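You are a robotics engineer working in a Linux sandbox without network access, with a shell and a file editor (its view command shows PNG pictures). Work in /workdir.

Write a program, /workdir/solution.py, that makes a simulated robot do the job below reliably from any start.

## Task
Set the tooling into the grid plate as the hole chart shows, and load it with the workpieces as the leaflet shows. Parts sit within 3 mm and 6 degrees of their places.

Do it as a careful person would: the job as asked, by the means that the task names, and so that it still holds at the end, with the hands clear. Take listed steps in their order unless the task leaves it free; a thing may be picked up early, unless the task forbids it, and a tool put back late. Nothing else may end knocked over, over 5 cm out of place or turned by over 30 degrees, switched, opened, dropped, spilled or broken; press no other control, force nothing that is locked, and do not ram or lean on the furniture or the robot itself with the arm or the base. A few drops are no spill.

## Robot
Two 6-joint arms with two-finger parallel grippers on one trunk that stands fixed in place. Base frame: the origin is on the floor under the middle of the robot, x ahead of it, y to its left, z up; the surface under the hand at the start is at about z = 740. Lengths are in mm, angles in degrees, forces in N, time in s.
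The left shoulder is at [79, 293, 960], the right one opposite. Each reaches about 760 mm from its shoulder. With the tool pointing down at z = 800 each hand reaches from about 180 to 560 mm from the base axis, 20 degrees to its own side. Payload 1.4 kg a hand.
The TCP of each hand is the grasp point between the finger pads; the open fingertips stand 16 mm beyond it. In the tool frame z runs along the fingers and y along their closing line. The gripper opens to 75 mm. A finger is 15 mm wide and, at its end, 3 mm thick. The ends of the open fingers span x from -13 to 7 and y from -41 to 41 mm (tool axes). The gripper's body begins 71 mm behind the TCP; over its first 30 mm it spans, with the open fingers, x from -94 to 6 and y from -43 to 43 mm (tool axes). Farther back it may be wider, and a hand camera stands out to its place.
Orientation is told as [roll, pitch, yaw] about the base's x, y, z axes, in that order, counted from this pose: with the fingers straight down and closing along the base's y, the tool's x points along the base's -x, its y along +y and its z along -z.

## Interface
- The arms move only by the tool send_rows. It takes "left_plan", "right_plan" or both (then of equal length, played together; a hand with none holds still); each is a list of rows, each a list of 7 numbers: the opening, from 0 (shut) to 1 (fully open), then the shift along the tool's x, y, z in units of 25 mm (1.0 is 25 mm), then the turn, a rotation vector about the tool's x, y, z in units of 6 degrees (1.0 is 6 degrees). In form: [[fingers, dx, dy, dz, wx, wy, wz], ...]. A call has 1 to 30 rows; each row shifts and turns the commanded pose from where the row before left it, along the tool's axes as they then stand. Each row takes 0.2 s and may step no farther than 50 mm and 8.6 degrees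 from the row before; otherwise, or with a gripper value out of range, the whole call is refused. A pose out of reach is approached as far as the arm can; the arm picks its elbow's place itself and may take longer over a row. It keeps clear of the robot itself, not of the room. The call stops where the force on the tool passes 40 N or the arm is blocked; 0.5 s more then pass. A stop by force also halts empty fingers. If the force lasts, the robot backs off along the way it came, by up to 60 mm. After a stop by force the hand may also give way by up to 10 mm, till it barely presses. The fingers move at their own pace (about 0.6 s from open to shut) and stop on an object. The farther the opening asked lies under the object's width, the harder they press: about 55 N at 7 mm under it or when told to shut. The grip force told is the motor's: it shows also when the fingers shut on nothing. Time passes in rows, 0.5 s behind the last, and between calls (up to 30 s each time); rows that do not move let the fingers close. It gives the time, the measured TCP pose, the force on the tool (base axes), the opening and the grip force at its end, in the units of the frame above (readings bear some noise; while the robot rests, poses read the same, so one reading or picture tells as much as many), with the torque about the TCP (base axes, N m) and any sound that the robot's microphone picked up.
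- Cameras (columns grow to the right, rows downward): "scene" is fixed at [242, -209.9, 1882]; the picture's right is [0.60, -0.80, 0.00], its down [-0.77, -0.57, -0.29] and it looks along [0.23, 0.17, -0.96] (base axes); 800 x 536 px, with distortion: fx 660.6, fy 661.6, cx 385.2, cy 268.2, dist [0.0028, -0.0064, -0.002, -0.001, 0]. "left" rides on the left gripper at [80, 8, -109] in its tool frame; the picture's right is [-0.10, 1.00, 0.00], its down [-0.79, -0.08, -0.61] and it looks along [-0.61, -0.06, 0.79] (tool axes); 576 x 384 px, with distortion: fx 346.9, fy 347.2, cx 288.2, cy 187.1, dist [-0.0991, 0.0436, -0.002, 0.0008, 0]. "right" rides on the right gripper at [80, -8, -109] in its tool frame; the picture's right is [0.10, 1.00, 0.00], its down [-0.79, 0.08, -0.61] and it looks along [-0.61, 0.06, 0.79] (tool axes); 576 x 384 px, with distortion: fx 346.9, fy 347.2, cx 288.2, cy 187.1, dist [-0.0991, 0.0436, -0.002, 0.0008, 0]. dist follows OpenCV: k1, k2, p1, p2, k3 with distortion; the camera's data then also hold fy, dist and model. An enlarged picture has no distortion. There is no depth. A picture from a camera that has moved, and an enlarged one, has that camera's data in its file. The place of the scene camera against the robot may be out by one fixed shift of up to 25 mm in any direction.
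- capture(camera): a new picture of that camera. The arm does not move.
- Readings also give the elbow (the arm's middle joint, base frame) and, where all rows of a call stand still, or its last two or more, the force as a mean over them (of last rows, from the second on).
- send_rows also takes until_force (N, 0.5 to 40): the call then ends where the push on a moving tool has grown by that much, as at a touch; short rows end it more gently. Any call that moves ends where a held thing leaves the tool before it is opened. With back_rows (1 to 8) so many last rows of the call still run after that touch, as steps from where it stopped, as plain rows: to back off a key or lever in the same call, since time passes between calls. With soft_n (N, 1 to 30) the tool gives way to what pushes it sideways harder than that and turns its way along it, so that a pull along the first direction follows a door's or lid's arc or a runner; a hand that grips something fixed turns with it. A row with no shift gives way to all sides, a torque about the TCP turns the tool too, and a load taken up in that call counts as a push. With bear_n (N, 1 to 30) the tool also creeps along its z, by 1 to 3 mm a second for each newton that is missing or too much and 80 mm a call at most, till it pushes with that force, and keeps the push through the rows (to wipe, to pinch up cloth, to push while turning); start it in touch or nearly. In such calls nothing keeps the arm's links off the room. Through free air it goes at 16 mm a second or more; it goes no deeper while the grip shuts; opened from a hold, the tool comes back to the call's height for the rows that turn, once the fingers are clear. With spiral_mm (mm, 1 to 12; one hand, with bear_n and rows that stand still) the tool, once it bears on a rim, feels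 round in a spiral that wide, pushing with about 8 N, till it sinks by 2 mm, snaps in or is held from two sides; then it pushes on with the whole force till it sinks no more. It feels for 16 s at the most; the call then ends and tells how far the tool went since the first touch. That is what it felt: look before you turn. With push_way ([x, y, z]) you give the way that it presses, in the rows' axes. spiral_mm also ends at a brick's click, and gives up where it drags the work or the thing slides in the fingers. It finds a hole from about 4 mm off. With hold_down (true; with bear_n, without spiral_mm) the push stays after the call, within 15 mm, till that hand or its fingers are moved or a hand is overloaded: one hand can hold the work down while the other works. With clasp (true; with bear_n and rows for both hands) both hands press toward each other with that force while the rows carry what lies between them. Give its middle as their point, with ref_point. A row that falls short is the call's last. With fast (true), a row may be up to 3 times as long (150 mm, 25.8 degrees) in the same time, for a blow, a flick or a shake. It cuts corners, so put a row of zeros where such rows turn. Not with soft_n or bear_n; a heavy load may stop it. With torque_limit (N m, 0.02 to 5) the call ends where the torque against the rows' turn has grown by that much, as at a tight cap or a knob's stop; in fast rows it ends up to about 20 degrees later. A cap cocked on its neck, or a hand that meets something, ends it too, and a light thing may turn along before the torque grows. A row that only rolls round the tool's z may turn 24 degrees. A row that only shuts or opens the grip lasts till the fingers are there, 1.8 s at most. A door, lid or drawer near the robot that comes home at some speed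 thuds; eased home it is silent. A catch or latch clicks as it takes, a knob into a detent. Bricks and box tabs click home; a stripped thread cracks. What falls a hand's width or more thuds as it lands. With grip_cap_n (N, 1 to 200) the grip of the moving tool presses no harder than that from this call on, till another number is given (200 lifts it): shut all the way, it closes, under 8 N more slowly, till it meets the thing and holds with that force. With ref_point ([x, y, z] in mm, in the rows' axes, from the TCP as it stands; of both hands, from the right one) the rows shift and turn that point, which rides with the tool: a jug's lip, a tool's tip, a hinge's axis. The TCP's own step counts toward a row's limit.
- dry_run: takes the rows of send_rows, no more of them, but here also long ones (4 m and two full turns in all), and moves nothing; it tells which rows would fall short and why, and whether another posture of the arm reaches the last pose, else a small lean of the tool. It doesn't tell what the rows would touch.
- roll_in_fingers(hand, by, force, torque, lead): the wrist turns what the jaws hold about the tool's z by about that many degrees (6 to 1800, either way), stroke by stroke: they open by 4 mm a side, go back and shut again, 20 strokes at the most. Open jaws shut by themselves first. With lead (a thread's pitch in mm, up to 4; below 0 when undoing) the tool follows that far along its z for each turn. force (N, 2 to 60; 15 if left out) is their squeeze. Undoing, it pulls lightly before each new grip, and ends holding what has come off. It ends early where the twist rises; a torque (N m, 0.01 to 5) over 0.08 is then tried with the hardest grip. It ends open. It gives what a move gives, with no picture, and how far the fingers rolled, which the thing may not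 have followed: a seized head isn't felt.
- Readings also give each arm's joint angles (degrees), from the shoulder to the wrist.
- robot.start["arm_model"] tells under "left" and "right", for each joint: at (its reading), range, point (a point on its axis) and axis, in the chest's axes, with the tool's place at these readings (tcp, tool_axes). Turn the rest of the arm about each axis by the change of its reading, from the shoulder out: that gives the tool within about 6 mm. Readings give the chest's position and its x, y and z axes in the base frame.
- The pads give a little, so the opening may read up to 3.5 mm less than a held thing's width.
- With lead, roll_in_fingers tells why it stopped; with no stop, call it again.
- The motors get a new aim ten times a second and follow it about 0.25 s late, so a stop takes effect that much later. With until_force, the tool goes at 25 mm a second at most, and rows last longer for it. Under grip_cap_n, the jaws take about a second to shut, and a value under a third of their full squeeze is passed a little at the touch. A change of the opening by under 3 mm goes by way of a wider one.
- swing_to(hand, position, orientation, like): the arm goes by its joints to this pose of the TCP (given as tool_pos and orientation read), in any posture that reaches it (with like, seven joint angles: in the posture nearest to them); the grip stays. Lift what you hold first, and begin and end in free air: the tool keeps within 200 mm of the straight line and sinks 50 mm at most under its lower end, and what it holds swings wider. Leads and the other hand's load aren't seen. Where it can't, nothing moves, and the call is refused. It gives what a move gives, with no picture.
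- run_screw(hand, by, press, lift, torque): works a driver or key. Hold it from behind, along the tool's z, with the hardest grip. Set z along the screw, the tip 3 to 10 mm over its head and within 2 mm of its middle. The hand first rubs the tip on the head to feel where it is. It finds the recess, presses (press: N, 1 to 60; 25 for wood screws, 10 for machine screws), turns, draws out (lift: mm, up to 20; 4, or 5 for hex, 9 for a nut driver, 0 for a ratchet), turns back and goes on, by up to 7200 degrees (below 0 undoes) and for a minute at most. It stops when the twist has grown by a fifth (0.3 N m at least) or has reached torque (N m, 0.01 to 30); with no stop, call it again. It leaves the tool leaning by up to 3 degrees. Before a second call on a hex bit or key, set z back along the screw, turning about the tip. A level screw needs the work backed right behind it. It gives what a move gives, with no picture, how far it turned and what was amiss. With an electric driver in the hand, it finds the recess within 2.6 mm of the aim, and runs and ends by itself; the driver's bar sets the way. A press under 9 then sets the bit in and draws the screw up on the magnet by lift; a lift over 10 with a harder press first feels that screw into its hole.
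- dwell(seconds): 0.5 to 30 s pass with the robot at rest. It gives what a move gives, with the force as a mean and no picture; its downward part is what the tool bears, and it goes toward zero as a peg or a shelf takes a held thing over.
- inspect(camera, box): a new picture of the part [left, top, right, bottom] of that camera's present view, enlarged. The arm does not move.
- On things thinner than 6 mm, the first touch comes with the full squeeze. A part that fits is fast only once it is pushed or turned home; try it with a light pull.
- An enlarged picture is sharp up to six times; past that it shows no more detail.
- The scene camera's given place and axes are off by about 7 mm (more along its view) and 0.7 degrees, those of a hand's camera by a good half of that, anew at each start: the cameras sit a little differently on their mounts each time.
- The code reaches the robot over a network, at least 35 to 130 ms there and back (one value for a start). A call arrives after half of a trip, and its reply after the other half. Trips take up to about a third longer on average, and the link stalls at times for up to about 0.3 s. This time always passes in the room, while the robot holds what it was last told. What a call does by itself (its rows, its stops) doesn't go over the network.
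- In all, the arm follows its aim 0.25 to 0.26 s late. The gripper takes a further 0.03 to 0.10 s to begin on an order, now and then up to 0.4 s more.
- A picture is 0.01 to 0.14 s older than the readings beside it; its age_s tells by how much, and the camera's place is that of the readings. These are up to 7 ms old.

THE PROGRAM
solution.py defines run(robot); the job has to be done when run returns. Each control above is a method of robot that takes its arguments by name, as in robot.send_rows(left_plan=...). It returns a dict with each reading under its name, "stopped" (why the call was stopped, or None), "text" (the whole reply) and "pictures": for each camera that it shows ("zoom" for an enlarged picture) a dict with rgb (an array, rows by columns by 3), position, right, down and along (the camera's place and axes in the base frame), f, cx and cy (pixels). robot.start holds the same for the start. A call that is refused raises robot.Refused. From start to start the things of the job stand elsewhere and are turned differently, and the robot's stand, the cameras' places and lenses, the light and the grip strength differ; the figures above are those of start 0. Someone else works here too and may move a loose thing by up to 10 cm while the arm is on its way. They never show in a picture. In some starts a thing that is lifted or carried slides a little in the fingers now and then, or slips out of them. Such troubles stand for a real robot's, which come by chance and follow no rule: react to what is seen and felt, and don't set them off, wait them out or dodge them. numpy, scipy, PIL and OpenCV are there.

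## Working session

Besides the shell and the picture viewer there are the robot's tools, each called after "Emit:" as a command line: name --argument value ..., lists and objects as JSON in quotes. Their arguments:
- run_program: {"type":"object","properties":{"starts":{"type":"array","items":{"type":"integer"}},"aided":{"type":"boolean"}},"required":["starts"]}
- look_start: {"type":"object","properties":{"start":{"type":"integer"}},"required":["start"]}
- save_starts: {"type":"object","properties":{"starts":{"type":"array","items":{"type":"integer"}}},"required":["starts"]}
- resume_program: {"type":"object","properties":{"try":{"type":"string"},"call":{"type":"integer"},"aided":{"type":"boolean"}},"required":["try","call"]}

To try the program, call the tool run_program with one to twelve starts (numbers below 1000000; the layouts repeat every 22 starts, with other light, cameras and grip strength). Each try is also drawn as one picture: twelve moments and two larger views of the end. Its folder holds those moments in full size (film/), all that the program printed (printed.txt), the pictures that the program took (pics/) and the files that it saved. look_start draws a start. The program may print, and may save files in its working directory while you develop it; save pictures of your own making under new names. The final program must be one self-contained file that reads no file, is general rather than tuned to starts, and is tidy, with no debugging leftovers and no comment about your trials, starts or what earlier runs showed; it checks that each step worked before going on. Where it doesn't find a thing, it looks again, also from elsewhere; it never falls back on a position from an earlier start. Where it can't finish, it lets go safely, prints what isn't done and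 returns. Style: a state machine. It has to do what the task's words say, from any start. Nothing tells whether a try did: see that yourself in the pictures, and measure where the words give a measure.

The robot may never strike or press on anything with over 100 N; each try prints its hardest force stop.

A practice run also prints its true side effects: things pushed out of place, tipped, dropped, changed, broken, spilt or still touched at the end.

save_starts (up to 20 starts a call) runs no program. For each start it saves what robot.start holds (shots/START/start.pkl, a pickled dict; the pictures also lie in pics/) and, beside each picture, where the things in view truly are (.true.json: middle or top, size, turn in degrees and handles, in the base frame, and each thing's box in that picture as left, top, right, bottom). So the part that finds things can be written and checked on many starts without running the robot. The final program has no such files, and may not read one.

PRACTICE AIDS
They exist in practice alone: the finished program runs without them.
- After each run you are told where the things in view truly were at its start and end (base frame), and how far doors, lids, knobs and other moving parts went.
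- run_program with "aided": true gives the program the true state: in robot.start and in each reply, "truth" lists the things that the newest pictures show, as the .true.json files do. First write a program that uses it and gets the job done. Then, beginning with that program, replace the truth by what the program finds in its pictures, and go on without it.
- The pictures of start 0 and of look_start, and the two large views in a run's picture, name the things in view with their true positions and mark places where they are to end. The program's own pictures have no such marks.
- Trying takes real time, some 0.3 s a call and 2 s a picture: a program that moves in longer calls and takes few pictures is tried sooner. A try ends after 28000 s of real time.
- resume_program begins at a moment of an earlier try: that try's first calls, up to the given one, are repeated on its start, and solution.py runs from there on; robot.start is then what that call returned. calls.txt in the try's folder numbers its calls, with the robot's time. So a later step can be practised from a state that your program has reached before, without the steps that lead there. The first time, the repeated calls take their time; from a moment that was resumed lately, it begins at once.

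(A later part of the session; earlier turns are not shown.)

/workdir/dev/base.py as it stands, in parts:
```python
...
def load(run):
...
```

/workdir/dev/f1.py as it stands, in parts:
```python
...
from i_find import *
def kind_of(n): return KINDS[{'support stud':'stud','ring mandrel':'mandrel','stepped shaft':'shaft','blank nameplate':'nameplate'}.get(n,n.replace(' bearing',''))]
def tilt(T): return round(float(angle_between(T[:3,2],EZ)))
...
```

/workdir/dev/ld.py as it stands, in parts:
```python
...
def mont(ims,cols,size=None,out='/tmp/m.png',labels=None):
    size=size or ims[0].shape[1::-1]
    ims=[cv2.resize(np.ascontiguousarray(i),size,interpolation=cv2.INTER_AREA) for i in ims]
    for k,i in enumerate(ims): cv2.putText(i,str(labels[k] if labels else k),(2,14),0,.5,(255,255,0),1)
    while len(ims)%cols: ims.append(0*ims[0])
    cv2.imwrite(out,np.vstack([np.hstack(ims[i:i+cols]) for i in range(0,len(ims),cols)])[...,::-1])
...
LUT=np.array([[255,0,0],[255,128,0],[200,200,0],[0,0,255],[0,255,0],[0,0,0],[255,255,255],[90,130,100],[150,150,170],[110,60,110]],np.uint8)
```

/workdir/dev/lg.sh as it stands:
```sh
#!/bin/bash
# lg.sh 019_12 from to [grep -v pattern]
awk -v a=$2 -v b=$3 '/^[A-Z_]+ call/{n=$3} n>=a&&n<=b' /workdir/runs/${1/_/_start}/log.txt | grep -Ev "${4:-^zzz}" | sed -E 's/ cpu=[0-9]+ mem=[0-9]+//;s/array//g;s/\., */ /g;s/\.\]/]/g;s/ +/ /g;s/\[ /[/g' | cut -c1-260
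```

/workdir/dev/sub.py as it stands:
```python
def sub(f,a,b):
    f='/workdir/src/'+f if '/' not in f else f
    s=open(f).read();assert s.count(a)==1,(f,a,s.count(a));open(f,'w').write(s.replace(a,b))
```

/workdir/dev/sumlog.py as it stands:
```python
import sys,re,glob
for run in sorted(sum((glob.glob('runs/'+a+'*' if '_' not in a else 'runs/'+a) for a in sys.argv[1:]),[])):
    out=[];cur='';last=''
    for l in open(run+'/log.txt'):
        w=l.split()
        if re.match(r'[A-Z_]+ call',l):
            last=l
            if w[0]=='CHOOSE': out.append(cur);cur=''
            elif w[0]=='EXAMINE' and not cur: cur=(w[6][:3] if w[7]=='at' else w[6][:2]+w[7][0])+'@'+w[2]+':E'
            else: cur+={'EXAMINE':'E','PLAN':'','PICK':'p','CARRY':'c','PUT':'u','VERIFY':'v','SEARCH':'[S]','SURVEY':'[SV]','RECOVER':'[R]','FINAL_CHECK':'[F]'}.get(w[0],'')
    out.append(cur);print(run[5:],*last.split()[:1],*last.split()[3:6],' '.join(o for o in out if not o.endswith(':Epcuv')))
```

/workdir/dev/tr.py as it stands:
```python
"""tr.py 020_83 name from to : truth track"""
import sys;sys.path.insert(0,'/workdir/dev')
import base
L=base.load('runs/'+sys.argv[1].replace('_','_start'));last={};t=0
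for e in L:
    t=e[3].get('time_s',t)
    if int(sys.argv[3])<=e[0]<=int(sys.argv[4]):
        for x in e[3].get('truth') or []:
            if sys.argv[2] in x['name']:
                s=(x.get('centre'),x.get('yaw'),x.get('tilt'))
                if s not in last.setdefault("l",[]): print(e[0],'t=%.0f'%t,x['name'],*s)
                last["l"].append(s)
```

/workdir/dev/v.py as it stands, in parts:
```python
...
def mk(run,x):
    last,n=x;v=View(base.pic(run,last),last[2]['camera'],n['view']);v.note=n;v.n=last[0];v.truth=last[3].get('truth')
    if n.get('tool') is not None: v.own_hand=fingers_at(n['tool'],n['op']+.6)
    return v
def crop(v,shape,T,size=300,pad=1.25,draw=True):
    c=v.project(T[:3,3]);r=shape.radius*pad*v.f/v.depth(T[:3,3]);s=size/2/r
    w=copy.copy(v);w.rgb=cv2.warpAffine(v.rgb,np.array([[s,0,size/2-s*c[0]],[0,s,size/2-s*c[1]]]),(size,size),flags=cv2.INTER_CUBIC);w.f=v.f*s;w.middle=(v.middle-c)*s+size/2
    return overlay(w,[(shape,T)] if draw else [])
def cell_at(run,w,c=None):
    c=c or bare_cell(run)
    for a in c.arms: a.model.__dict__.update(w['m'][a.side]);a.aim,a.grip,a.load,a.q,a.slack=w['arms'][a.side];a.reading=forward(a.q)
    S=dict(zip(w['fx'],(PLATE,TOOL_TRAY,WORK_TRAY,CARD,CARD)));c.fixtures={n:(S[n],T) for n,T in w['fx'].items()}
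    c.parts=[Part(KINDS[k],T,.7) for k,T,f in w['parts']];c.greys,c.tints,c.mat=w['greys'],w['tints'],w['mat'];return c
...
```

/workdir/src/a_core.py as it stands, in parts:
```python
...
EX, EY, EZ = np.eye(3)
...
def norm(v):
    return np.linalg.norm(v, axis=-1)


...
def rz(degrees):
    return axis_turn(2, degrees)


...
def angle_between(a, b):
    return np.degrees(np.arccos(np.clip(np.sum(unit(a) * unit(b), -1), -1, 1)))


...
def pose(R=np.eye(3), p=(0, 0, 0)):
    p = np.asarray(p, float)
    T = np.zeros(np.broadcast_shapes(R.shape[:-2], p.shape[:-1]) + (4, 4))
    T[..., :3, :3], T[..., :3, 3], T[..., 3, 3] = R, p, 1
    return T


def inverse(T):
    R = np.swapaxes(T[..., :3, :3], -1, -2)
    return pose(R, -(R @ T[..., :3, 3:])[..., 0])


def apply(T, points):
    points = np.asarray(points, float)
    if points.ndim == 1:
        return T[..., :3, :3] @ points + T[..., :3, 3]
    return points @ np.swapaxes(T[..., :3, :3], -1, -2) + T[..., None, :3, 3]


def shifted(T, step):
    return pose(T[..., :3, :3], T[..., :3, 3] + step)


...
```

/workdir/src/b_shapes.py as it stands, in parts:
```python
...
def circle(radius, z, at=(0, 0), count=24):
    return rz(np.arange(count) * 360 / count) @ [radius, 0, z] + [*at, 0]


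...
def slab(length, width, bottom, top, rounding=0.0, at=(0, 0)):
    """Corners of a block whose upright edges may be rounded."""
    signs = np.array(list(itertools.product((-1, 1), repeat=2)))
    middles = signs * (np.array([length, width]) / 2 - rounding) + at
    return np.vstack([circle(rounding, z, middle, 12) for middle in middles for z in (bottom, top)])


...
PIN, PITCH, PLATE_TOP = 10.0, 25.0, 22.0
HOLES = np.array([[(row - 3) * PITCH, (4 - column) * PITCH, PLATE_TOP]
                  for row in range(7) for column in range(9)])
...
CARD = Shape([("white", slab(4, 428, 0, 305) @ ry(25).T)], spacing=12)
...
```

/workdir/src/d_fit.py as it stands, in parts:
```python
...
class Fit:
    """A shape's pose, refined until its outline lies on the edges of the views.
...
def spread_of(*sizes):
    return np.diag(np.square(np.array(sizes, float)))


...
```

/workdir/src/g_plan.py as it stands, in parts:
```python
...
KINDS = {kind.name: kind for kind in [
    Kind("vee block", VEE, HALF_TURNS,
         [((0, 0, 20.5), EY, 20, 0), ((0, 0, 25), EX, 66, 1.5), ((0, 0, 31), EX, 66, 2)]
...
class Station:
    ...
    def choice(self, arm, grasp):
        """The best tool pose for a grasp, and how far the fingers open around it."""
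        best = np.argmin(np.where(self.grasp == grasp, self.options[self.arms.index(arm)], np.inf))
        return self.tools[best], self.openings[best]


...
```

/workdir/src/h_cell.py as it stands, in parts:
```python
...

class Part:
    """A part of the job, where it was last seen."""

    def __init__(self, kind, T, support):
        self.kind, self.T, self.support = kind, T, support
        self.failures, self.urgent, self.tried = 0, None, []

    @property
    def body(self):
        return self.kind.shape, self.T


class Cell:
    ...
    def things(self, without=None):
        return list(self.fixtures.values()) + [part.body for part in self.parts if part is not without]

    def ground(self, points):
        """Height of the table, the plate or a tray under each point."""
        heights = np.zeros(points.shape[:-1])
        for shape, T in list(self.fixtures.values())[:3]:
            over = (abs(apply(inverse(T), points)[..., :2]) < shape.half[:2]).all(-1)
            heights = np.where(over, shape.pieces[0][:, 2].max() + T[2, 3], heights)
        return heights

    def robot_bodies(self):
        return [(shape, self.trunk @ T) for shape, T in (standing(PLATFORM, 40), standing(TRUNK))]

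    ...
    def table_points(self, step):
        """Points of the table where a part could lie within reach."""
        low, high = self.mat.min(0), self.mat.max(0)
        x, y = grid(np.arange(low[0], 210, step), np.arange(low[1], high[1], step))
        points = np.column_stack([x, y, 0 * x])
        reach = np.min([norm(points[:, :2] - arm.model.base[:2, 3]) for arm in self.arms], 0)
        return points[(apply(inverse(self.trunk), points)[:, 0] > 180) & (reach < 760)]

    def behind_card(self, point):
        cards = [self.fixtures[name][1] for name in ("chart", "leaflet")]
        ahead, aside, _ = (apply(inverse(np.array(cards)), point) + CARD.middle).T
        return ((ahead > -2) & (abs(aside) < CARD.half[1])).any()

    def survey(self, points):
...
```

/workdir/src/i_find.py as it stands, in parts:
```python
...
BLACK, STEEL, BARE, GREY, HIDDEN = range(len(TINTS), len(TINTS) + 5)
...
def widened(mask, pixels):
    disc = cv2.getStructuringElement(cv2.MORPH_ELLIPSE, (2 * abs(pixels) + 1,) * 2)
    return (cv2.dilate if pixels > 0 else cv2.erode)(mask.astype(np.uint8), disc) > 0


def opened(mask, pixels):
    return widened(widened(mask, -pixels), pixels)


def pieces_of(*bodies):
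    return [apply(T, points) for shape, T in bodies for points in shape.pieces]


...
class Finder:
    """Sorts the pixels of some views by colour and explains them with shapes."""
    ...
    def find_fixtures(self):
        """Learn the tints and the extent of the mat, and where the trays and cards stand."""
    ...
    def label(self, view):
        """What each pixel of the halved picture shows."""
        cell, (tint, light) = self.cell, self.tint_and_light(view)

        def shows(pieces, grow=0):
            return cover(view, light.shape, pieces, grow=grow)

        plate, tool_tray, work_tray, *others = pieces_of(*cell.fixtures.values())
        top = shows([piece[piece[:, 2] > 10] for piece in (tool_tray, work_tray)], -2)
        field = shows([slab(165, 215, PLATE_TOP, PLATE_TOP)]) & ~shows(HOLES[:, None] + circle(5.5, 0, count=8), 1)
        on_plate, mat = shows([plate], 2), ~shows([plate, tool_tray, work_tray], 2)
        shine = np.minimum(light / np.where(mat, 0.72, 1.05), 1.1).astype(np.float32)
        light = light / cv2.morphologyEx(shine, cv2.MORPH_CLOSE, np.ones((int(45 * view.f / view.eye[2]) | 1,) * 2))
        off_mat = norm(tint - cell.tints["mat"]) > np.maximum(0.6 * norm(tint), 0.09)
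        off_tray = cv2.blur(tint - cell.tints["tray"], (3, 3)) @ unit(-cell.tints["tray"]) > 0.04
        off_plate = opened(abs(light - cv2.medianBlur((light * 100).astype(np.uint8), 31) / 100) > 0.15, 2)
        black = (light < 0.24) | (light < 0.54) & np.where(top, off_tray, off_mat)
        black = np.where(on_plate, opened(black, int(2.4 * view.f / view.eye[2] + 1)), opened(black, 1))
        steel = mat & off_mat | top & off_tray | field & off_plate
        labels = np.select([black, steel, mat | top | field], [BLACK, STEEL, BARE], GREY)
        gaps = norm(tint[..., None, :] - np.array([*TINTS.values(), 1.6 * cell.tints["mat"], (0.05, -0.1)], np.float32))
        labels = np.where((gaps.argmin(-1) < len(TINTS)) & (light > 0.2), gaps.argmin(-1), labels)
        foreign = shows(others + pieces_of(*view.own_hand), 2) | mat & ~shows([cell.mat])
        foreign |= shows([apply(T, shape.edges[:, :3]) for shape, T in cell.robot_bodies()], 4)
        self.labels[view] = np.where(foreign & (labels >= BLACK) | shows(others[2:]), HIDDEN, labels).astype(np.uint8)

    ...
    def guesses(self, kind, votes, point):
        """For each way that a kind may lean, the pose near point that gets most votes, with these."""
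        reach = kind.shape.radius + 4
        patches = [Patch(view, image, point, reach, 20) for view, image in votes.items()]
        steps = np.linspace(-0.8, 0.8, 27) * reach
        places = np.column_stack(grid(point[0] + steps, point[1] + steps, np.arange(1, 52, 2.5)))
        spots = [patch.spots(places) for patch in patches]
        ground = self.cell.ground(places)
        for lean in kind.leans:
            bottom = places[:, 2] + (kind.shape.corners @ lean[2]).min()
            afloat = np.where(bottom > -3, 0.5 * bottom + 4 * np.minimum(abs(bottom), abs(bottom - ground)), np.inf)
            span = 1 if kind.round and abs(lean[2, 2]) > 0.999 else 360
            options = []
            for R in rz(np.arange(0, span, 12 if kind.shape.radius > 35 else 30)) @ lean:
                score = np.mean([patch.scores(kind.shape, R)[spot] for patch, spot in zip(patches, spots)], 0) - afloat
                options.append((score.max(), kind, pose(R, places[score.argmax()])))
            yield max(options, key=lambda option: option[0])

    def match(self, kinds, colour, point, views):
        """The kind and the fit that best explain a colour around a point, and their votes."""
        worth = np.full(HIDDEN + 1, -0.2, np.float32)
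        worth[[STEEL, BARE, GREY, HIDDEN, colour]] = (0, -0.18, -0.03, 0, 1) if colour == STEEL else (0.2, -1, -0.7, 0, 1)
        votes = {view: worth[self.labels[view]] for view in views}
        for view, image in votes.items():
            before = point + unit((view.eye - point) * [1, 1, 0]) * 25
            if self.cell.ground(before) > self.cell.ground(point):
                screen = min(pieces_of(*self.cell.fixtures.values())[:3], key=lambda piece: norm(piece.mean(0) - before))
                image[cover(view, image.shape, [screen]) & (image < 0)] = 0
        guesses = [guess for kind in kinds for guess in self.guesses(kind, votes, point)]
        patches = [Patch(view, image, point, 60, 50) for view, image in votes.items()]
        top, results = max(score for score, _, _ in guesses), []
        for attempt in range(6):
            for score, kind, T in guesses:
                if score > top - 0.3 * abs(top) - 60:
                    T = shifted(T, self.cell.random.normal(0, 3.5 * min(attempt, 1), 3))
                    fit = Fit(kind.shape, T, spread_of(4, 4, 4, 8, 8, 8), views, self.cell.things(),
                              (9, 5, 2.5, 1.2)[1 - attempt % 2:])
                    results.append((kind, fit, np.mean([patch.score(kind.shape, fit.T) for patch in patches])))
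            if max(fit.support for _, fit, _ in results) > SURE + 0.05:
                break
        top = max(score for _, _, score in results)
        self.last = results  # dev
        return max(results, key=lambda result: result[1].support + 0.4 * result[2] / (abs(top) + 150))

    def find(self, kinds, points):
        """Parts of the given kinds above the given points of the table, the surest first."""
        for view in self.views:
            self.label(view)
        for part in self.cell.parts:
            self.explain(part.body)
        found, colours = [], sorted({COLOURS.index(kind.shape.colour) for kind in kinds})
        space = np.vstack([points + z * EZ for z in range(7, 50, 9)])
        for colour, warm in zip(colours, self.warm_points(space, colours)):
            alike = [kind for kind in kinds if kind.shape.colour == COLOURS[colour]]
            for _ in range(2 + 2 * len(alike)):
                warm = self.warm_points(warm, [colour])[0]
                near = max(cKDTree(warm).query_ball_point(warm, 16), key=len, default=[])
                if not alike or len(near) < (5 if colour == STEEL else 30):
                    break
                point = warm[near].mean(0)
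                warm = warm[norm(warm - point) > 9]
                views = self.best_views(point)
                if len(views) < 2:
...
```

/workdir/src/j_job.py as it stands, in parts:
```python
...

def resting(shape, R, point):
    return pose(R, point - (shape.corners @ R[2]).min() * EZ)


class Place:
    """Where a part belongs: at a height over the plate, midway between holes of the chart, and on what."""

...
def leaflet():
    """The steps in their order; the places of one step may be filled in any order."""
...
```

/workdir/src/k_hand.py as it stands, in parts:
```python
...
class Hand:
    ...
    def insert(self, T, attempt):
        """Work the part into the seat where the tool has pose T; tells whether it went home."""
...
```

```bash
cd /workdir; python dev/sumlog.py 025 2>&1 | cut -c1-420
```

```text
025_start118 FINISH t=1378 cpu=294 mem=405 [SV] sha@155:EpE[S] sha@202:EpcuE veb@260:EpcuEpcucuv stu@410:EpEpcuv [F]
025_start132 FINISH t=1302 cpu=151 mem=332 [SV] knn@165:EpcuE veb@219:EpcuEpE[S] ork@727:E[S] [F]
025_start133 FINISH t=1303 cpu=457 mem=735 [SV] stu@283:EpEpcuv stu@321:EpcuEpcuv man@398:E[S] man@427:EpEpcuEpcuEpcuv [F]
025_start135 FINISH t=1442 cpu=198 mem=657 [SV][SV] veb@248:Ep[R][S] veb@325:EpcuEpcuEpcuv man@564:EpcuEpcuv blr@708:Ep[R][S] [F]
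025_start138 FINISH t=1389 cpu=257 mem=675 [SV] veb@185:EpcuEpcuv man@359:Epc[R][S] man@442:EpcuEpcuv brr@637:EpcuE[S] blk@736:EpcuEpcuEpcuv [F]
025_start139 FINISH t=1142 cpu=130 mem=347 [SV] sha@155:EpcuE veb@219:EpcuEpcuv [F]
025_start140 CARRY t=2009 cpu=451 mem=401 [SV] veb@193:EpE[S] veb@234:EpcuEp[R][S] veb@305:EpcucuEpcuEpcuEpcuEpcuEpcuEpcuEpcuEpcuEpcuEpcuEpcuv stu@619:Epcu[R][S] [SV] [SV] [SV] stu@1068:E knn@1129:EpcuEpcuv sha@1180:EpcuEpc
025_start141 FINISH t=1139 cpu=279 mem=676 [SV] veb@143:EpcuEpcuv [F]
025_start142 FINISH t=1530 cpu=204 mem=379 [SV] ork@611:EpcuuuuuucuEpcuEpcuEpcuEpcu[R][S] ork@840:EpcuEpcuEpcuv [F]
```

```bash
cd /workdir && dev/lg.sh 025_140 234 420 "glide|settle|align|^PLAN|^CHOOSE" | cut -c1-210 | head -90; python dev/tr.py 025_140 vee 230 420 | awk 'NR<40' | cut -c1-80 | awk '{printf "%s; ", $0} END{print ""}' | sed 's/vee block//g;s/\.0//g'
```

```text
EXAMINE call 234 t=316 vee block at D5-D7
 measure vee block 0.78/0.22 [-202.46 326.65 8.59] [-0.69 0.26 -0.33] tilt 90 2
 plan 14.6 [('left', ([-305 365 18]), ([-6 23 66 -132 -32 -37]), ([-2 51 14 -31 -16 16])), ('right', ([50 25 30]), ([61 60 -22 -69 33 39]), ([21 58 -19 -80 -13 -19]))] [inf 14.61]
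PICK call 238 t=322 vee block at D5-D7
 sight 0.85 [-0.41 2.59 -0.21] 1 q3 66
 sight 0.84 [-0.22 2.38 -0.01] 1 q3 66
 opening 65.6 of 66
CARRY call 248 t=340 vee block at D5-D7
 hold 0.79 (first 0.79) [1.85 -0.72 1.05 -0.17 0.4 -0.04] opening 65.6
 target [-305. 365. 18] False 1.1
PUT call 251 t=346 vee block at D5-D7
 hold 0.85 (first 0.85) [-0.08 -0.08 0.13 0.16 0.04 0.12] opening 65.6
EXAMINE call 258 t=357 vee block at D5-D7
 measure vee block 0.82/0.20 [-298.47 365.48 17.06] [6.53 0.48 -0.94] tilt 1 2
 plan 1.4 [('right', ([50 25 30]), ([61 61 -23 -69 34 39]), ([21 58 -19 -80 -13 -19]))] [1.36]
PICK call 262 t=362 vee block at D5-D7
 sight 0.79 [-2.56 1.79 -0.44] 1 q3 -23
 opening 19.8 of 20
RECOVER call 272 t=387 vee block at D5-D7
SEARCH call 277 t=393 vee block at D5-D7
 found vee block [-320. 354. 9] 0.71
EXAMINE call 305 t=420 vee block at D5-D7
 measure vee block 0.76/0.27 [-320.02 353.9 9.31] [0.36 0.22 -0.19] tilt 90 2
 plan 14.2 [('left', 'anyhow 0 0 0', ([-9 35 36 -54 -12 25]), None)] [inf 21.72 14.23]
PICK call 309 t=427 vee block at D5-D7
 sight 0.74 [2.24 1.26 1.58] 1 q3 35
 sight 0.75 [2.18 1.36 1.53] 1 q3 35
 opening 65.6 of 66
CARRY call 319 t=454 vee block at D5-D7
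 hold 0.71 (first 0.70) [-0.77 -0.78 1.25 0.3 -0.22 0.17] opening 65.6
 target [-225. 425. 10] False 1.0
PUT call 322 t=458 vee block at D5-D7
 hold 0.71 (first 0.71) [-1.64 0.01 3.94 -0.09 2.28 0.04] opening 65.6
CARRY call 323 t=458 vee block at D5-D7
 hold 0.74 (first 0.74) [-0.07 0.01 0.09 -0. 0.02 -0.03] opening 65.6
 target [-225. 425. 10] False 0.9
PUT call 326 t=461 vee block at D5-D7
 hold 0.74 (first 0.73) [-0.02 -0. 0.03 0.03 0.03 0.03] opening 65.6
EXAMINE call 333 t=473 vee block at D5-D7
 measure vee block 0.82/0.42 [-216.25 424.7 8.72] [8.75 -0.3 -1.28] tilt 90 2
 plan 13.9 [('left', 'anyhow 0 0 0', ([-2 30 31 -67 0 -1]), None)] [inf 21.12 13.9 ]
PICK call 337 t=479 vee block at D5-D7
 sight 0.77 [0.91 0.45 2.33] 1 q3 30
 opening 65.6 of 66
CARRY call 345 t=510 vee block at D5-D7
 hold 0.78 (first 0.78) [-0.36 -0.75 0.84 -0.04 0.06 -0.12] opening 65.6
 target [-225. 425. 10] False 0.8
PUT call 348 t=513 vee block at D5-D7
 hold 0.78 (first 0.77) [0. -0.01 -0.02 0.02 -0.1 0.02] opening 65.6
EXAMINE call 355 t=524 vee block at D5-D7
 measure vee block 0.81/0.23 [-222.37 425.76 7.86] [2.63 0.76 -2.14] tilt 90 2
 plan 13.9 [('left', 'anyhow 0 0 0', ([-2 29 33 -67 0 -1]), None)] [inf 21.12 13.9 ]
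PICK call 359 t=531 vee block at D5-D7
 sight 0.77 [1.32 0.33 2.09] 1 q3 32
 opening 65.6 of 66
CARRY call 367 t=561 vee block at D5-D7
 hold 0.78 (first 0.77) [-0.77 -0.75 1.08 -0.09 -0.07 0.1 ] opening 65.6
 target [-225. 425. 10] False 0.8
PUT call 370 t=564 vee block at D5-D7
 hold 0.79 (first 0.79) [-0.02 -0.01 0.02 0.15 0.09 0.08] opening 65.6
EXAMINE call 377 t=575 vee block at D5-D7
 measure vee block 0.81/0.40 [-222.03 427.05 8.42] [2.97 2.05 -1.58] tilt 90 2
 plan 13.9 [('left', 'anyhow 0 0 0', ([-1 29 33 -67 0 -1]), None)] [inf 21.12 13.9 ]
PICK call 381 t=582 vee block at D5-D7
 sight 0.77 [0.21 0.65 2.12] 1 q3 31
 opening 65.6 of 66
CARRY call 389 t=612 vee block at D5-D7
 hold 0.79 (first 0.79) [-0.18 -0.75 1.48 -0.02 0.02 0.01] opening 65.6
 target [-225. 425. 10] False 0.8
PUT call 392 t=615 vee block at D5-D7
 hold 0.78 (first 0.77) [0.01 0.01 -0.01 -0.13 0.03 -0.06] opening 65.6
EXAMINE call 399 t=626 vee block at D5-D7
 measure vee block 0.80/0.31 [-221.91 424.99 7.87] [3.09 -0.01 -2.13] tilt 90 2
 plan 13.9 [('left', 'anyhow 0 0 0', ([-2 29 33 -67 -0 -2]), None)] [inf 21.12 13.9 ]
PICK call 403 t=633 vee block at D5-D7
 sight 0.77 [0.94 -0.8 2.33] 1 q3 31
 opening 65.6 of 66
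CARRY call 411 t=664 vee block at D5-D7
 hold 0.80 (first 0.80) [-0.33 -0.75 0.77 -0.09 0.19 0. ] opening 65.6
 target [-225. 425. 10] False 0.8
PUT call 414 t=667 vee block at D5-D7
 hold 0.78 (first 0.78) [0. -0.01 0.02 0.06 -0.01 0.05] opening 65.6
230 t=313  [630, -30, 770] 90 0; 230 t=313  [378, 195, 750] 88 90; 247 t=338  [378, 194, 750] 127 90; 248 t=340  [382, 194, 785] 173 91; 250 t=345  [282, 230, 813] 22 2; 253 t=350  [280, 233, 773] 22 1; 254 t=352  [282, 233, 760] 22 1; 255 t=353  [284, 233, 758] 22 2; 257 t=355  [284, 233, 758] 22 0; 271 t=384  [282, 232, 758] 22 0; 272 t=387  [263, 221, 750] -159 90; 318 t=452  [263, 221, 750] -11 90; 319 t=454  [267, 219, 781] 168 91; 321 t=457  [363, 289, 802] 7 89; 325 t=461  [356, 290, 800] 2 89; 326 t=461  [357, 290, 800] 2 89; 328 t=465  [359, 291, 765] -132 90; 329 t=467  [361, 291, 754] -167 91; 330 t=469  [362, 291, 753] -172 91; 331 t=470  [366, 291, 751] -177 92; 332 t=471  [365, 291, 750] 1 90; 344 t=507  [365, 291, 750] 86 90; 345 t=510  [369, 291, 783] 177 91; 347 t=512  [361, 292, 801] 173 91; 350 t=516  [357, 292, 766] 172 90; 351 t=518  [357, 292, 753] 175 90; 354 t=522  [359, 292, 750] -1 90; 366 t=558  [359, 292, 750] 21 90; 367 t=561  [364, 292, 783] 175 91; 369 t=563  [354, 292, 799] 6 89; 370 t=564  [354, 292, 799] 7 89; 372 t=568  [357, 292, 766] -169 90; 373 t=570  [358, 292, 754] -176 91; 376 t=573  [359, 294, 750] -23 90; 388 t=610  [359, 293, 750] 80 90; 389 t=612  [363, 293, 783] 169 91; 390 t=612  [364, 292, 783] 170 91; 391 t=614  [355, 293, 798] 23 90; 392 t=615  [355, 293, 798] 24 90; 
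```

```bash
cd /workdir && dev/lg.sh 025_140 619 680 "^PLAN|^CHOOSE" | cut -c1-210 | head -60; python dev/tr.py 025_140 stud 619 700 | awk 'NR<40' | cut -c1-80 | awk '{printf "%s; ", $0} END{print ""}' | sed 's/support stud//g;s/\.0//g'; dev/lg.sh 025_140 681 1129 "^PLAN|^CHOOSE|glide|settle" | cut -c1-150 | grep -E "SURVEY|found|stud"
```

```text
EXAMINE call 619 t=1086 stud at D3
 measure stud 0.77/0.43 [140.44 456.36 15.83] [0.37 1.15 1.08] tilt 0 2
 plan 1.3 [('left', ([-25 25 28]), ([3 63 -17 -105 -6 -8]), ([-39 58 -10 -107 -5 -6]))] [1.25]
PICK call 624 t=1103 stud at D3
 settle [0.86 -0.66 2.04] load 0.0 +0.1
 sight 0.71 [-1.08 0.98 0.38] 1 q3 -17
 align -1.76
 sight 0.73 [-1.29 1.5 0.31] 1 q3 -17
 align 0.26
 glide [1.24 -1. 2. ] [-0.05 -0.35 -0.04] [-3.1 0.6 2.2]
 glide [0.65 -1.01 1.55] [-0.06 -0.11 -0.04] [1.4 -0.2 -0.4]
 opening 11.2 of 13
 glide [0.64 0.02 4.37] [0.08 -0.3 -0.26] [4.5 -0.6 -2. ]
CARRY call 635 t=1121 stud at D3
 hold 0.71 (first 0.69) [1.19 -0.77 0.91 -0.95 1.33 -0.71] opening 11.2
 target [-25. 25. 28] True 0.7
PUT call 638 t=1127 stud at D3
 hold 0.70 (first 0.69) [0.1 0.14 -0.12 0.63 -0.03 0.75] opening 11.2
 approach cost -1.8 way 1, reverse -1.6
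STOP ['put', 'insert', 'settle', 'play'] stopped in row 9 (left hand): the held thing left the tool; the commanded pose is now the measured one [-39. 55. -1. -124. -7. -7]
RECOVER call 640 t=1130 stud at D3
 glide [-1.45 0.6 -6.33] [0.46 0.57 -0. ] [1.7 -0.1 -1.6]
SEARCH call 645 t=1136 stud at D3
 found stud [-69. 65. 18] 0.44
 measure stud 0.47/0.42 [-65.93 64.85 17.54] [2.99 -0.04 -0.65] tilt 81 2
EXAMINE call 680 t=1191 stud at D3
 measure stud 0.76/0.30 [135.01 48.83 17.4 ] [-1.31 -1.14 3.25] tilt 0 2
619 t=1086  [721, 321, 756] -120 0; 619 t=1086  [704, 1, 756] 107 0; 619 t=1086  [715, -81, 756] 153 0; 619 t=1086  [555, -30, 768] 110 0; 634 t=1118  [721, 320, 757] -120 0; 635 t=1121  [721, 320, 791] -120 0; 637 t=1126  [556, -100, 811] -162 0; 640 t=1130  [519, -60, 769] -29 90; 641 t=1131  [514, -57, 769] 152 90; 696 t=1246  [715, -81, 756] 160 20; 697 t=1249  [717, -81, 796] 159 19; 699 t=1253  [559, -106, 835] 133 2; 700 t=1254  [559, -106, 834] 133 2; 
PICK call 684 t=1199 stud at D3
CARRY call 697 t=1249 stud at D3
PUT call 700 t=1254 stud at D3
 INSERT stud 0 rise -1.0 [22. 43. 18. -110. -4. -8] True
VERIFY call 710 t=1272 stud at D3
 shown stud at D3 0.59 [-0.32 -0.45 0.31 0.14 -0.45 0.02]
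EXAMINE call 711 t=1272 stud at A2
 measure stud 0.73/0.32 [125.12 132.44 16.4 ] [0.73 1.48 1.32] tilt 0 2
PICK call 716 t=1287 stud at A2
CARRY call 731 t=1338 stud at A2
PUT call 734 t=1343 stud at A2
 INSERT stud 0 rise -2.5 [-38. 46. 10. -113. 5. 2] True
VERIFY call 748 t=1362 stud at A2
 shown stud at A2 0.65 [0.16 -0.05 0.22 0.03 -0.02 0.12]
SURVEY call 749 t=1362 stud at D2
 found stud [-67. 74. 17] 0.46
 measure stud 0.36/0.37 [-83.61 63.26 10.09] [-16.16 -10.96 -6.51] tilt 130 2
SURVEY call 853 t=1475 stud at D2
 found stud [-65. 74. 17] 0.41
 measure stud 0.41/0.37 [-63.45 72.62 15.83] [1.31 -1.11 -0.92] tilt 50 2
 found stud [69. 53. 12] 0.34
 measure stud 0.38/0.45 [71.23 42.18 11.21] [1.95 -10.55 -0.66] tilt 139 2
SURVEY call 962 t=1585 stud at D2
 found stud [-66. 69. 17] 0.44
 measure stud 0.37/0.40 [-68.23 70.87 21.24] [-2.32 1.94 3.83] tilt 115 2
 found stud [85. 55. 11] 0.41
 measure stud 0.60/0.49 [86.3 59.64 9.68] [0.85 4.8 -1.45] tilt 36 2
EXAMINE call 1068 t=1691 stud at D2
 measure stud 0.71/0.50 [84.54 58.63 11.22] [-1.76 -1.01 -3.75] tilt 44 2
```

```bash
cd /workdir && cat dev/f2.py; cat dev/me.py | head -30; python dev/v.py -n 025_140:measured:stud:645:1 025_140:measured:stud:749:2
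```

```text
import sys,glob,time,pickle;sys.path.insert(0,'/workdir/dev')
from ld import *
from i_find import *
ims=[];lab=[]
for a in sys.argv[1:]:
    st,*pts=a.split(':');run=glob.glob('runs/01[5-9]_start'+st)[-1]
    V=views(run,('survey',));c=cell_of(run);F=Finder(c,V);F.find_fixtures()
    if pts==['s']: pts=['%d,%d'%tuple(apply(c.trunk,t['centre'])[:2]) for t in c.truth if 'stud' in t['name']];print(pts)
    for p in pts:
        X=np.array([*map(float,p.split(',')),15]);W=[v for v in V if v.contains(v.project(X),5)][:6];row=[]
        for v in W:
            F.label(v);m=v.project(X);r=int(150*v.f/v.depth(X))
            row+=[cv2.getRectSubPix(v.rgb,(r,r),tuple(m))[::-1,::-1],cv2.getRectSubPix(LUT[F.labels[v]],(r//2,r//2),tuple(m/2))[::-1,::-1]]
        ims+=row+[np.zeros((9,9,3),np.uint8)]*(12-len(row));lab+=[st+' '+p]+['']*11
mont(ims,12,(150,150),labels=lab)
"""measurement errors against truth"""
import sys;sys.path.insert(0,'/workdir/dev')
from v import *
np.set_printoptions(precision=1,suppress=True,linewidth=200)
def frame(run,L):
    """base -> W, from the placed parts"""
    w=[e[2] for e in L if e[1]=='note' and e[2].get('tag')=='world'][-1];F=cell_at(run,w).trunk@pose(p=-740*EZ)
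    tr={(t['name'],tuple(t['centre'])) for e in L[-40:] if e[1]!='note' for t in e[3].get('truth') or []}
    pl=[p for s in leaflet() for p in s]
    for lim in(25,12,3):
        pr=[]
        for n,c in tr:
            if 'stud' in n and lim>5: continue
            x=apply(F,np.array(c));o=[p.T[:3,3] for p in pl if n.endswith(p.kind.name.split()[-1]) and(n.split()[-1] not in('knob',) or n.split()[0]==p.kind.name.split()[0])]
            o=min(o,key=lambda o:norm(o-x))
            if norm(o-x)<lim: pr.append((x,o))
        A,B=map(np.array,zip(*pr));a,b=A-A.mean(0),B-B.mean(0)
        R=rz(np.degrees(np.cross(a,b)[:,2].sum()/(a[:,:2]**2).sum()));F=pose(R,(B.mean(0)-R@A.mean(0))*[1,1,0])@F
    return F
if __name__=='__main__':
  out=[]
  for run in sorted(glob.glob('runs/0%s*'%sys.argv[1])):
    L=base.load(run);tr=[]
    try: F=frame(run,L)
    except Exception as x: print(run,x);continue
    for e in L:
        if e[1]!='note':
            tr=e[3].get('truth') or tr
            if e[1]=='inspect': side=e[2]['camera']
        elif e[2].get('tag')=='world': w=e[2]
```

View /tmp/m.png

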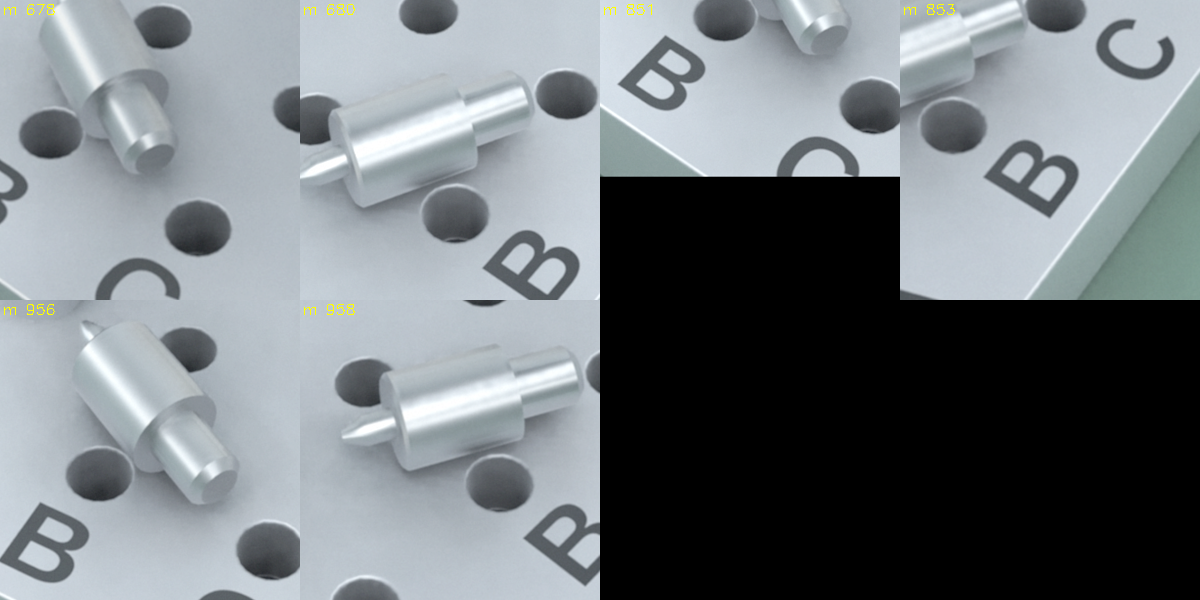

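```bash
cd /workdir && cat > /tmp/e.py <<'E'
import sys;sys.path.insert(0,'/workdir/dev')
from sub import sub
sub('src/h_cell.py','''    def robot_bodies(self):''','''    def buried(self, points):
        return points[..., 2] < self.ground(points) - 1.5

    def robot_bodies(self):''')
sub('src/i_find.py','''        spots = [patch.spots(places) for patch in patches]
''','''        places = places[~self.cell.buried(places - 2 * EZ)]
        spots = [patch.spots(places) for patch in patches]
''')
sub('src/i_find.py','''                    results.append((kind, fit,''','''                    fit.support *= not self.cell.buried(fit.T[:3, 3])
                    results.append((kind, fit,''')
E
python /tmp/e.py; cat > dev/se.py <<'E'
"""se.py run_start:call : replay the search/survey that begins at that call"""
import sys;sys.path.insert(0,'/workdir/dev')
from v import *
np.set_printoptions(precision=1,suppress=True,linewidth=200)
ims=[]
for a in sys.argv[1:]:
    r,n=a.split(':');n=int(n);run='runs/'+r.replace('_','_start');L=base.load(run)
    i=[k for k,e in enumerate(L) if e[1]=='note' and e[2].get('state') in('SEARCH','SURVEY') and e[0]==n][-1];w=L[i][2];c=cell_at(run,w);V=[]
    for e in L[i+1:]:
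        if e[1]=='inspect':
            last=e
            if e[2]['box'][1]!=0 or e[2]['box'][3]!=200: break
        if e[1]=='note' and 'view' in e[2]: V.append(mk(run,(last,e[2])))
    pts=c.table_points(4)
    if w['state']=='SEARCH':
        p=c.parts.pop(w['part']);pts=pts[norm(pts[:,:2]-p.T[:2,3])<115+p.kind.shape.radius]
    want=collections.Counter(p.kind for s in leaflet() for p in s);miss=list((want-collections.Counter(p.kind for p in c.parts)).elements())
    F=Finder(c,V)
    if not c.tints: F.find_fixtures()
    print(a,len(V),[(p.kind.name,p.T[:3,3].round().tolist(),round(p.support,2)) for p in F.find(miss,pts)])
    for pt,k,s,kind,fit,res in F.trace[:6]:
        print('   ',pt,k,'%.0f'%s,fit.T[:3,3],'%.2f tilt %.0f'%(fit.support,angle_between(fit.T[:3,2],EZ)))
    for pt,k,s,kind,fit,res in F.trace[:1]:
        for e in (fit.edges*4)[:4]:
            v=e.view;ims.append(crop(v,kind.shape,fit.T,150,1.8));F.label(v);u=copy.copy(v);u.rgb=cv2.resize(LUT[F.labels[v]],None,fx=2,fy=2,interpolation=0);ims.append(crop(u,kind.shape,fit.T,150,1.8,False))
mont(ims,8)
E
python dev/se.py 025_140:645 025_140:749 025_140:853 025_140:962
```

```text
025_140:645 18 [('stud', [-66.0, 72.0, 27.0], np.float64(0.52))]
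    [-66.2  69.   17.8] 20 65 [-65.6  72.4  27.3] 0.52 tilt 89
025_140:749 64 [('stud', [-68.0, 75.0, 24.0], np.float64(0.41))]
    [195.   50.2  25.8] 36 183 [214.7  58.6   7.9] 0.30 tilt 92
    [186.4  45.8  35.4] 19 182 [212.   55.   16.2] 0.27 tilt 22
    [198.3  53.2  16.5] 18 276 [216.5  59.9   6. ] 0.31 tilt 91
    [-70.6  69.8  24.1] 10 28 [-67.5  74.6  24.5] 0.41 tilt 81
025_140:853 66 [('stud', [-66.0, 73.0, 27.0], np.float64(0.58))]
    [199.  49.  25.] 23 122 [210.4  60.2   6. ] 0.37 tilt 86
    [48.6 38.4 10.2] 20 35 [63.6 60.5 40.3] 0.26 tilt 21
    [75.4 62.4 26.4] 20 15 [81.9 71.7 26.2] 0.33 tilt 84
    [-66.1  72.3  16.5] 18 29 [-65.9  72.5  26.9] 0.58 tilt 90
025_140:962 64 [('stud', [-69.0, 69.0, 21.0], np.float64(0.42))]
    [-63.5  70.3  13.9] 21 54 [-69.2  69.   21.2] 0.42 tilt 46
    [83.8 55.5 15.1] 19 -1 [99.8 37.4 14.5] 0.14 tilt 46
    [71.  62.5 29.8] 13 30 [56.6 70.9 30.3] 0.23 tilt 114
    [198.   50.3  36.2] 12 73 [213.3  59.9   7.8] 0.37 tilt 85
```

View /tmp/m.png

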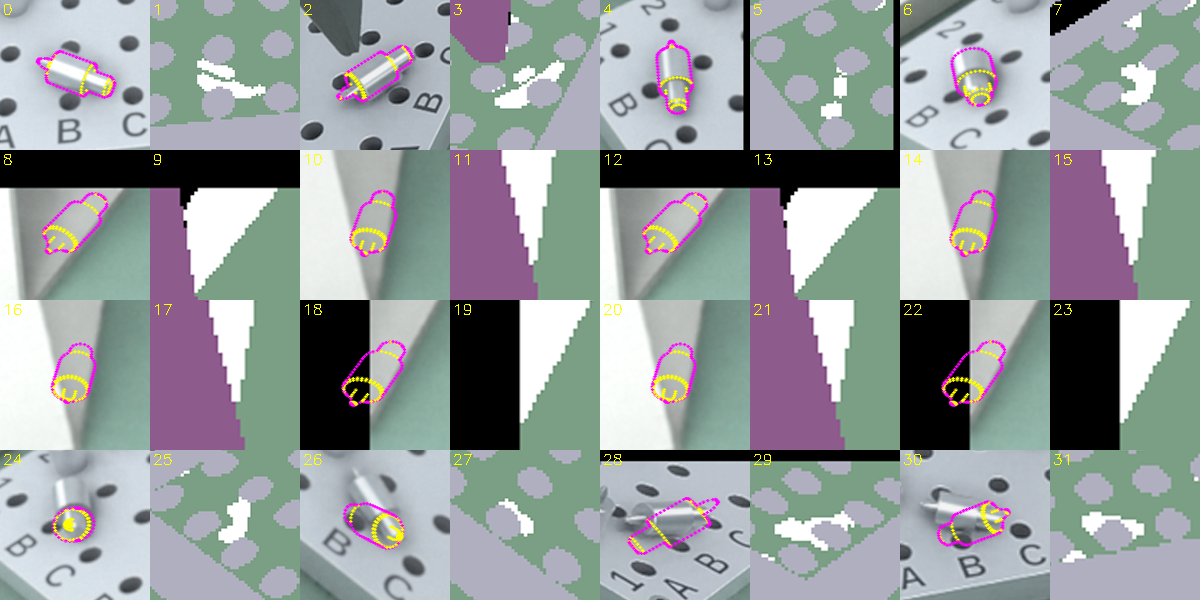

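```bash
cd /workdir && cat > /tmp/e.py <<'E'
import sys;sys.path.insert(0,'/workdir/dev')
from sub import sub
sub('src/j_job.py','''def resting(shape, R, point):
    return pose(R, point - (shape.corners @ R[2]).min() * EZ)


''','')
sub('src/h_cell.py','''class Part:
''','''def resting(shape, R, point):
    return pose(R, point - (shape.corners @ R[2]).min() * EZ)


class Part:
''')
sub('src/h_cell.py','''    def robot_bodies(self):''','''    def scattered(self, kind, point):
        """A random pose in which a part might lie near a point."""
        spot = point + self.random.normal(0, 4, 3)
        R = rz(self.random.uniform(0, 360)) @ self.random.choice([*kind.rests[1:], *kind.leans])
        return resting(kind.shape, R, [*spot[:2], self.ground(spot)])

    def robot_bodies(self):''')
sub('src/i_find.py','''        field = shows([slab(165, 215, PLATE_TOP, PLATE_TOP)]) & ~shows(HOLES[:, None] + circle(5.5, 0, count=8), 1)
''','''        field = shows([slab(165, 215, PLATE_TOP, PLATE_TOP)]) & ~shows(HOLES[:, None] + circle(5.5, 0, count=8), 1)
        holes = shows(HOLES[:, None] + circle(3, 0, count=8))
''')
sub('src/i_find.py','''        off_plate = opened(abs(light - cv2.medianBlur((light * 100).astype(np.uint8), 31) / 100) > 0.15, 2)
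''','''        glint = light - cv2.medianBlur((light * 100).astype(np.uint8), 31) / 100
        off_plate = field & opened((glint > 0.08) | (glint < -0.15), 1) | widened(opened(holes & (glint > -0.12), 1), 2)
''')
sub('src/i_find.py','''top & off_tray | field & off_plate''','''top & off_tray | off_plate''')
sub('src/i_find.py','''        top, results = max(score for score, _, _ in guesses), []
        for attempt in range(6):
            for score, kind, T in guesses:
                if score > top - 0.3 * abs(top) - 60:
                    T = shifted(T, self.cell.random.normal(0, 3.5 * min(attempt, 1), 3))
                    fit = Fit(kind.shape, T, spread_of(4, 4, 4, 8, 8, 8), views, self.cell.things(),
                              (9, 5, 2.5, 1.2)[1 - attempt % 2:])
                    fit.support *= not self.cell.buried(fit.T[:3, 3])
                    results.append((kind, fit, np.mean([patch.score(kind.shape, fit.T) for patch in patches])))
''','''        top, results = max(score for score, _, _ in guesses), []
        guesses = [(kind, T) for score, kind, T in guesses if score > top - 0.3 * abs(top) - 60]
        for attempt in range(16):
            for kind, T in guesses:
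                T = shifted(T, cell.random.normal(0, 3.5 * min(attempt, 1), 3))
                fit = Fit(kind.shape, T if attempt < 6 else cell.scattered(kind, point),
                          spread_of(4, 4, 4, 8, 8, 8), views, cell.things(), (9, 5, 2.5, 1.2)[1 - attempt % 2:])
                fit.support *= not cell.buried(fit.T[:3, 3])
                results.append((kind, fit, np.mean([patch.score(kind.shape, fit.T) for patch in patches])))
''')
sub('src/i_find.py','''        worth = np.full(HIDDEN + 1, -0.2, np.float32)
''','''        cell, worth = self.cell, np.full(HIDDEN + 1, -0.2, np.float32)
''')
sub('src/i_find.py','''            if self.cell.ground(before) > self.cell.ground(point):
                screen = min(pieces_of(*self.cell.fixtures''','''            if cell.ground(before) > cell.ground(point):
                screen = min(pieces_of(*cell.fixtures''')
sub('src/i_find.py','''        space = np.vstack([points + z * EZ for z in range(7, 50, 9)])
''','''        space = np.vstack([points + z * EZ for z in range(7, 50, 9)])
        space = space[~self.cell.buried(space) & ~self.cell.behind_card(space)]
''')
sub('src/i_find.py','range(2 + 2 * len(alike))','range(4 + 2 * len(alike))')
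sub('src/h_cell.py','''    def behind_card(self, point):
        cards = [self.fixtures[name][1] for name in ("chart", "leaflet")]
        ahead, aside, _ = (apply(inverse(np.array(cards)), point) + CARD.middle).T
        return ((ahead > -2) & (abs(aside) < CARD.half[1])).any()
''','''    def behind_card(self, points):
        local = CARD.middle + [apply(inverse(self.fixtures[name][1]), points) for name in ("chart", "leaflet")]
        return ((local[..., 0] > -2) & (abs(local[..., 1]) < CARD.half[1])).any(0)
''')
E
python /tmp/e.py; sed -i 's/round(p.support,2)/"%.2f"%p.support/;s/in F.trace\[:1\]/in sorted(F.trace,key=lambda t:-t[4].support)[:1]/' dev/se.py; time python dev/se.py 025_140:645 025_140:749 025_140:853 025_140:962
```

```text
025_140:645 18 [('stud', [-66.0, 73.0, 28.0], '0.56'), ('stud', [48.0, 81.0, 24.0], '0.51'), ('stud', [66.0, 77.0, 36.0], '0.37')]
    [-70.7  70.4  29.9] 31 124 [-65.9  72.6  28. ] 0.56 tilt 89
    [50.8 79.7 35.5] 24 29 [48.5 81.1 23.8] 0.51 tilt 79
    [68.6 71.6 31.9] 17 12 [67.9 79.7 34.9] 0.34 tilt 45
    [47.8  8.  38.5] 16 13 [50.  11.4 23.7] 0.39 tilt 92
    [66.6  1.7 35.6] 11 -3 [74.4 12.9 28.2] 0.37 tilt 97
    [66.5 78.  32.9] 8 23 [66.1 76.5 36.5] 0.37 tilt 48
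025_140:749 64 [('stud', [-66.0, 72.0, 27.0], '0.58'), ('stud', [-4.0, 100.0, 32.0], '0.31')]
    [ -2.  100.5  35.1] 42 66 [ -4.4 100.3  31.9] 0.31 tilt 103
    [-79.2  73.1  34. ] 37 117 [-66.   72.2  26.9] 0.58 tilt 91
025_140:853 66 [('stud', [-66.0, 73.0, 27.0], '0.56'), ('stud', [80.0, 66.0, 24.0], '0.40')]
    [62.7 63.8 33.3] 66 111 [63.  70.4 26.5] 0.27 tilt 93
    [ -3.8 100.9  34.2] 42 63 [ 0.5 95.3 40.3] 0.28 tilt 10
    [56.  69.9 37.4] 42 100 [66.6 71.7 23.6] 0.30 tilt 98
    [-69.8  77.1  30.5] 39 124 [-65.6  72.6  27.1] 0.56 tilt 90
    [68.7 60.2 26.8] 36 141 [69.3 63.7 20.8] 0.27 tilt 20
    [51.7 55.1 33.1] 30 102 [80.4 66.3 23.8] 0.40 tilt 47
025_140:962 64 [('stud', [-70.0, 80.0, 31.0], '0.46'), ('stud', [68.0, -2.0, 35.0], '0.36'), ('stud', [73.0, 63.0, 31.0], '0.32'), ('stud', [-3.0, 103.0, 29.0], '0.31')]
    [60.6 65.2 33.2] 64 138 [69.1 61.2 21.4] 0.28 tilt 84
    [68.5 68.2 27.5] 44 111 [72.6 62.6 30.9] 0.32 tilt 46
    [-69.8  97.7  32.7] 34 101 [-69.6  80.1  30.6] 0.46 tilt 89
    [-8.4 99.5 33.3] 27 48 [ -3.3 103.2  29.3] 0.31 tilt 97
    [-34.2  84.1  36.3] 23 -1 [-36.1  95.3  27.3] 0.39 tilt 84
    [64.5 -0.3 34. ] 21 29 [67.7 -2.4 35.2] 0.36 tilt 46
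real	1m13.527s
user	1m4.239s
sys	0m0.421s
```

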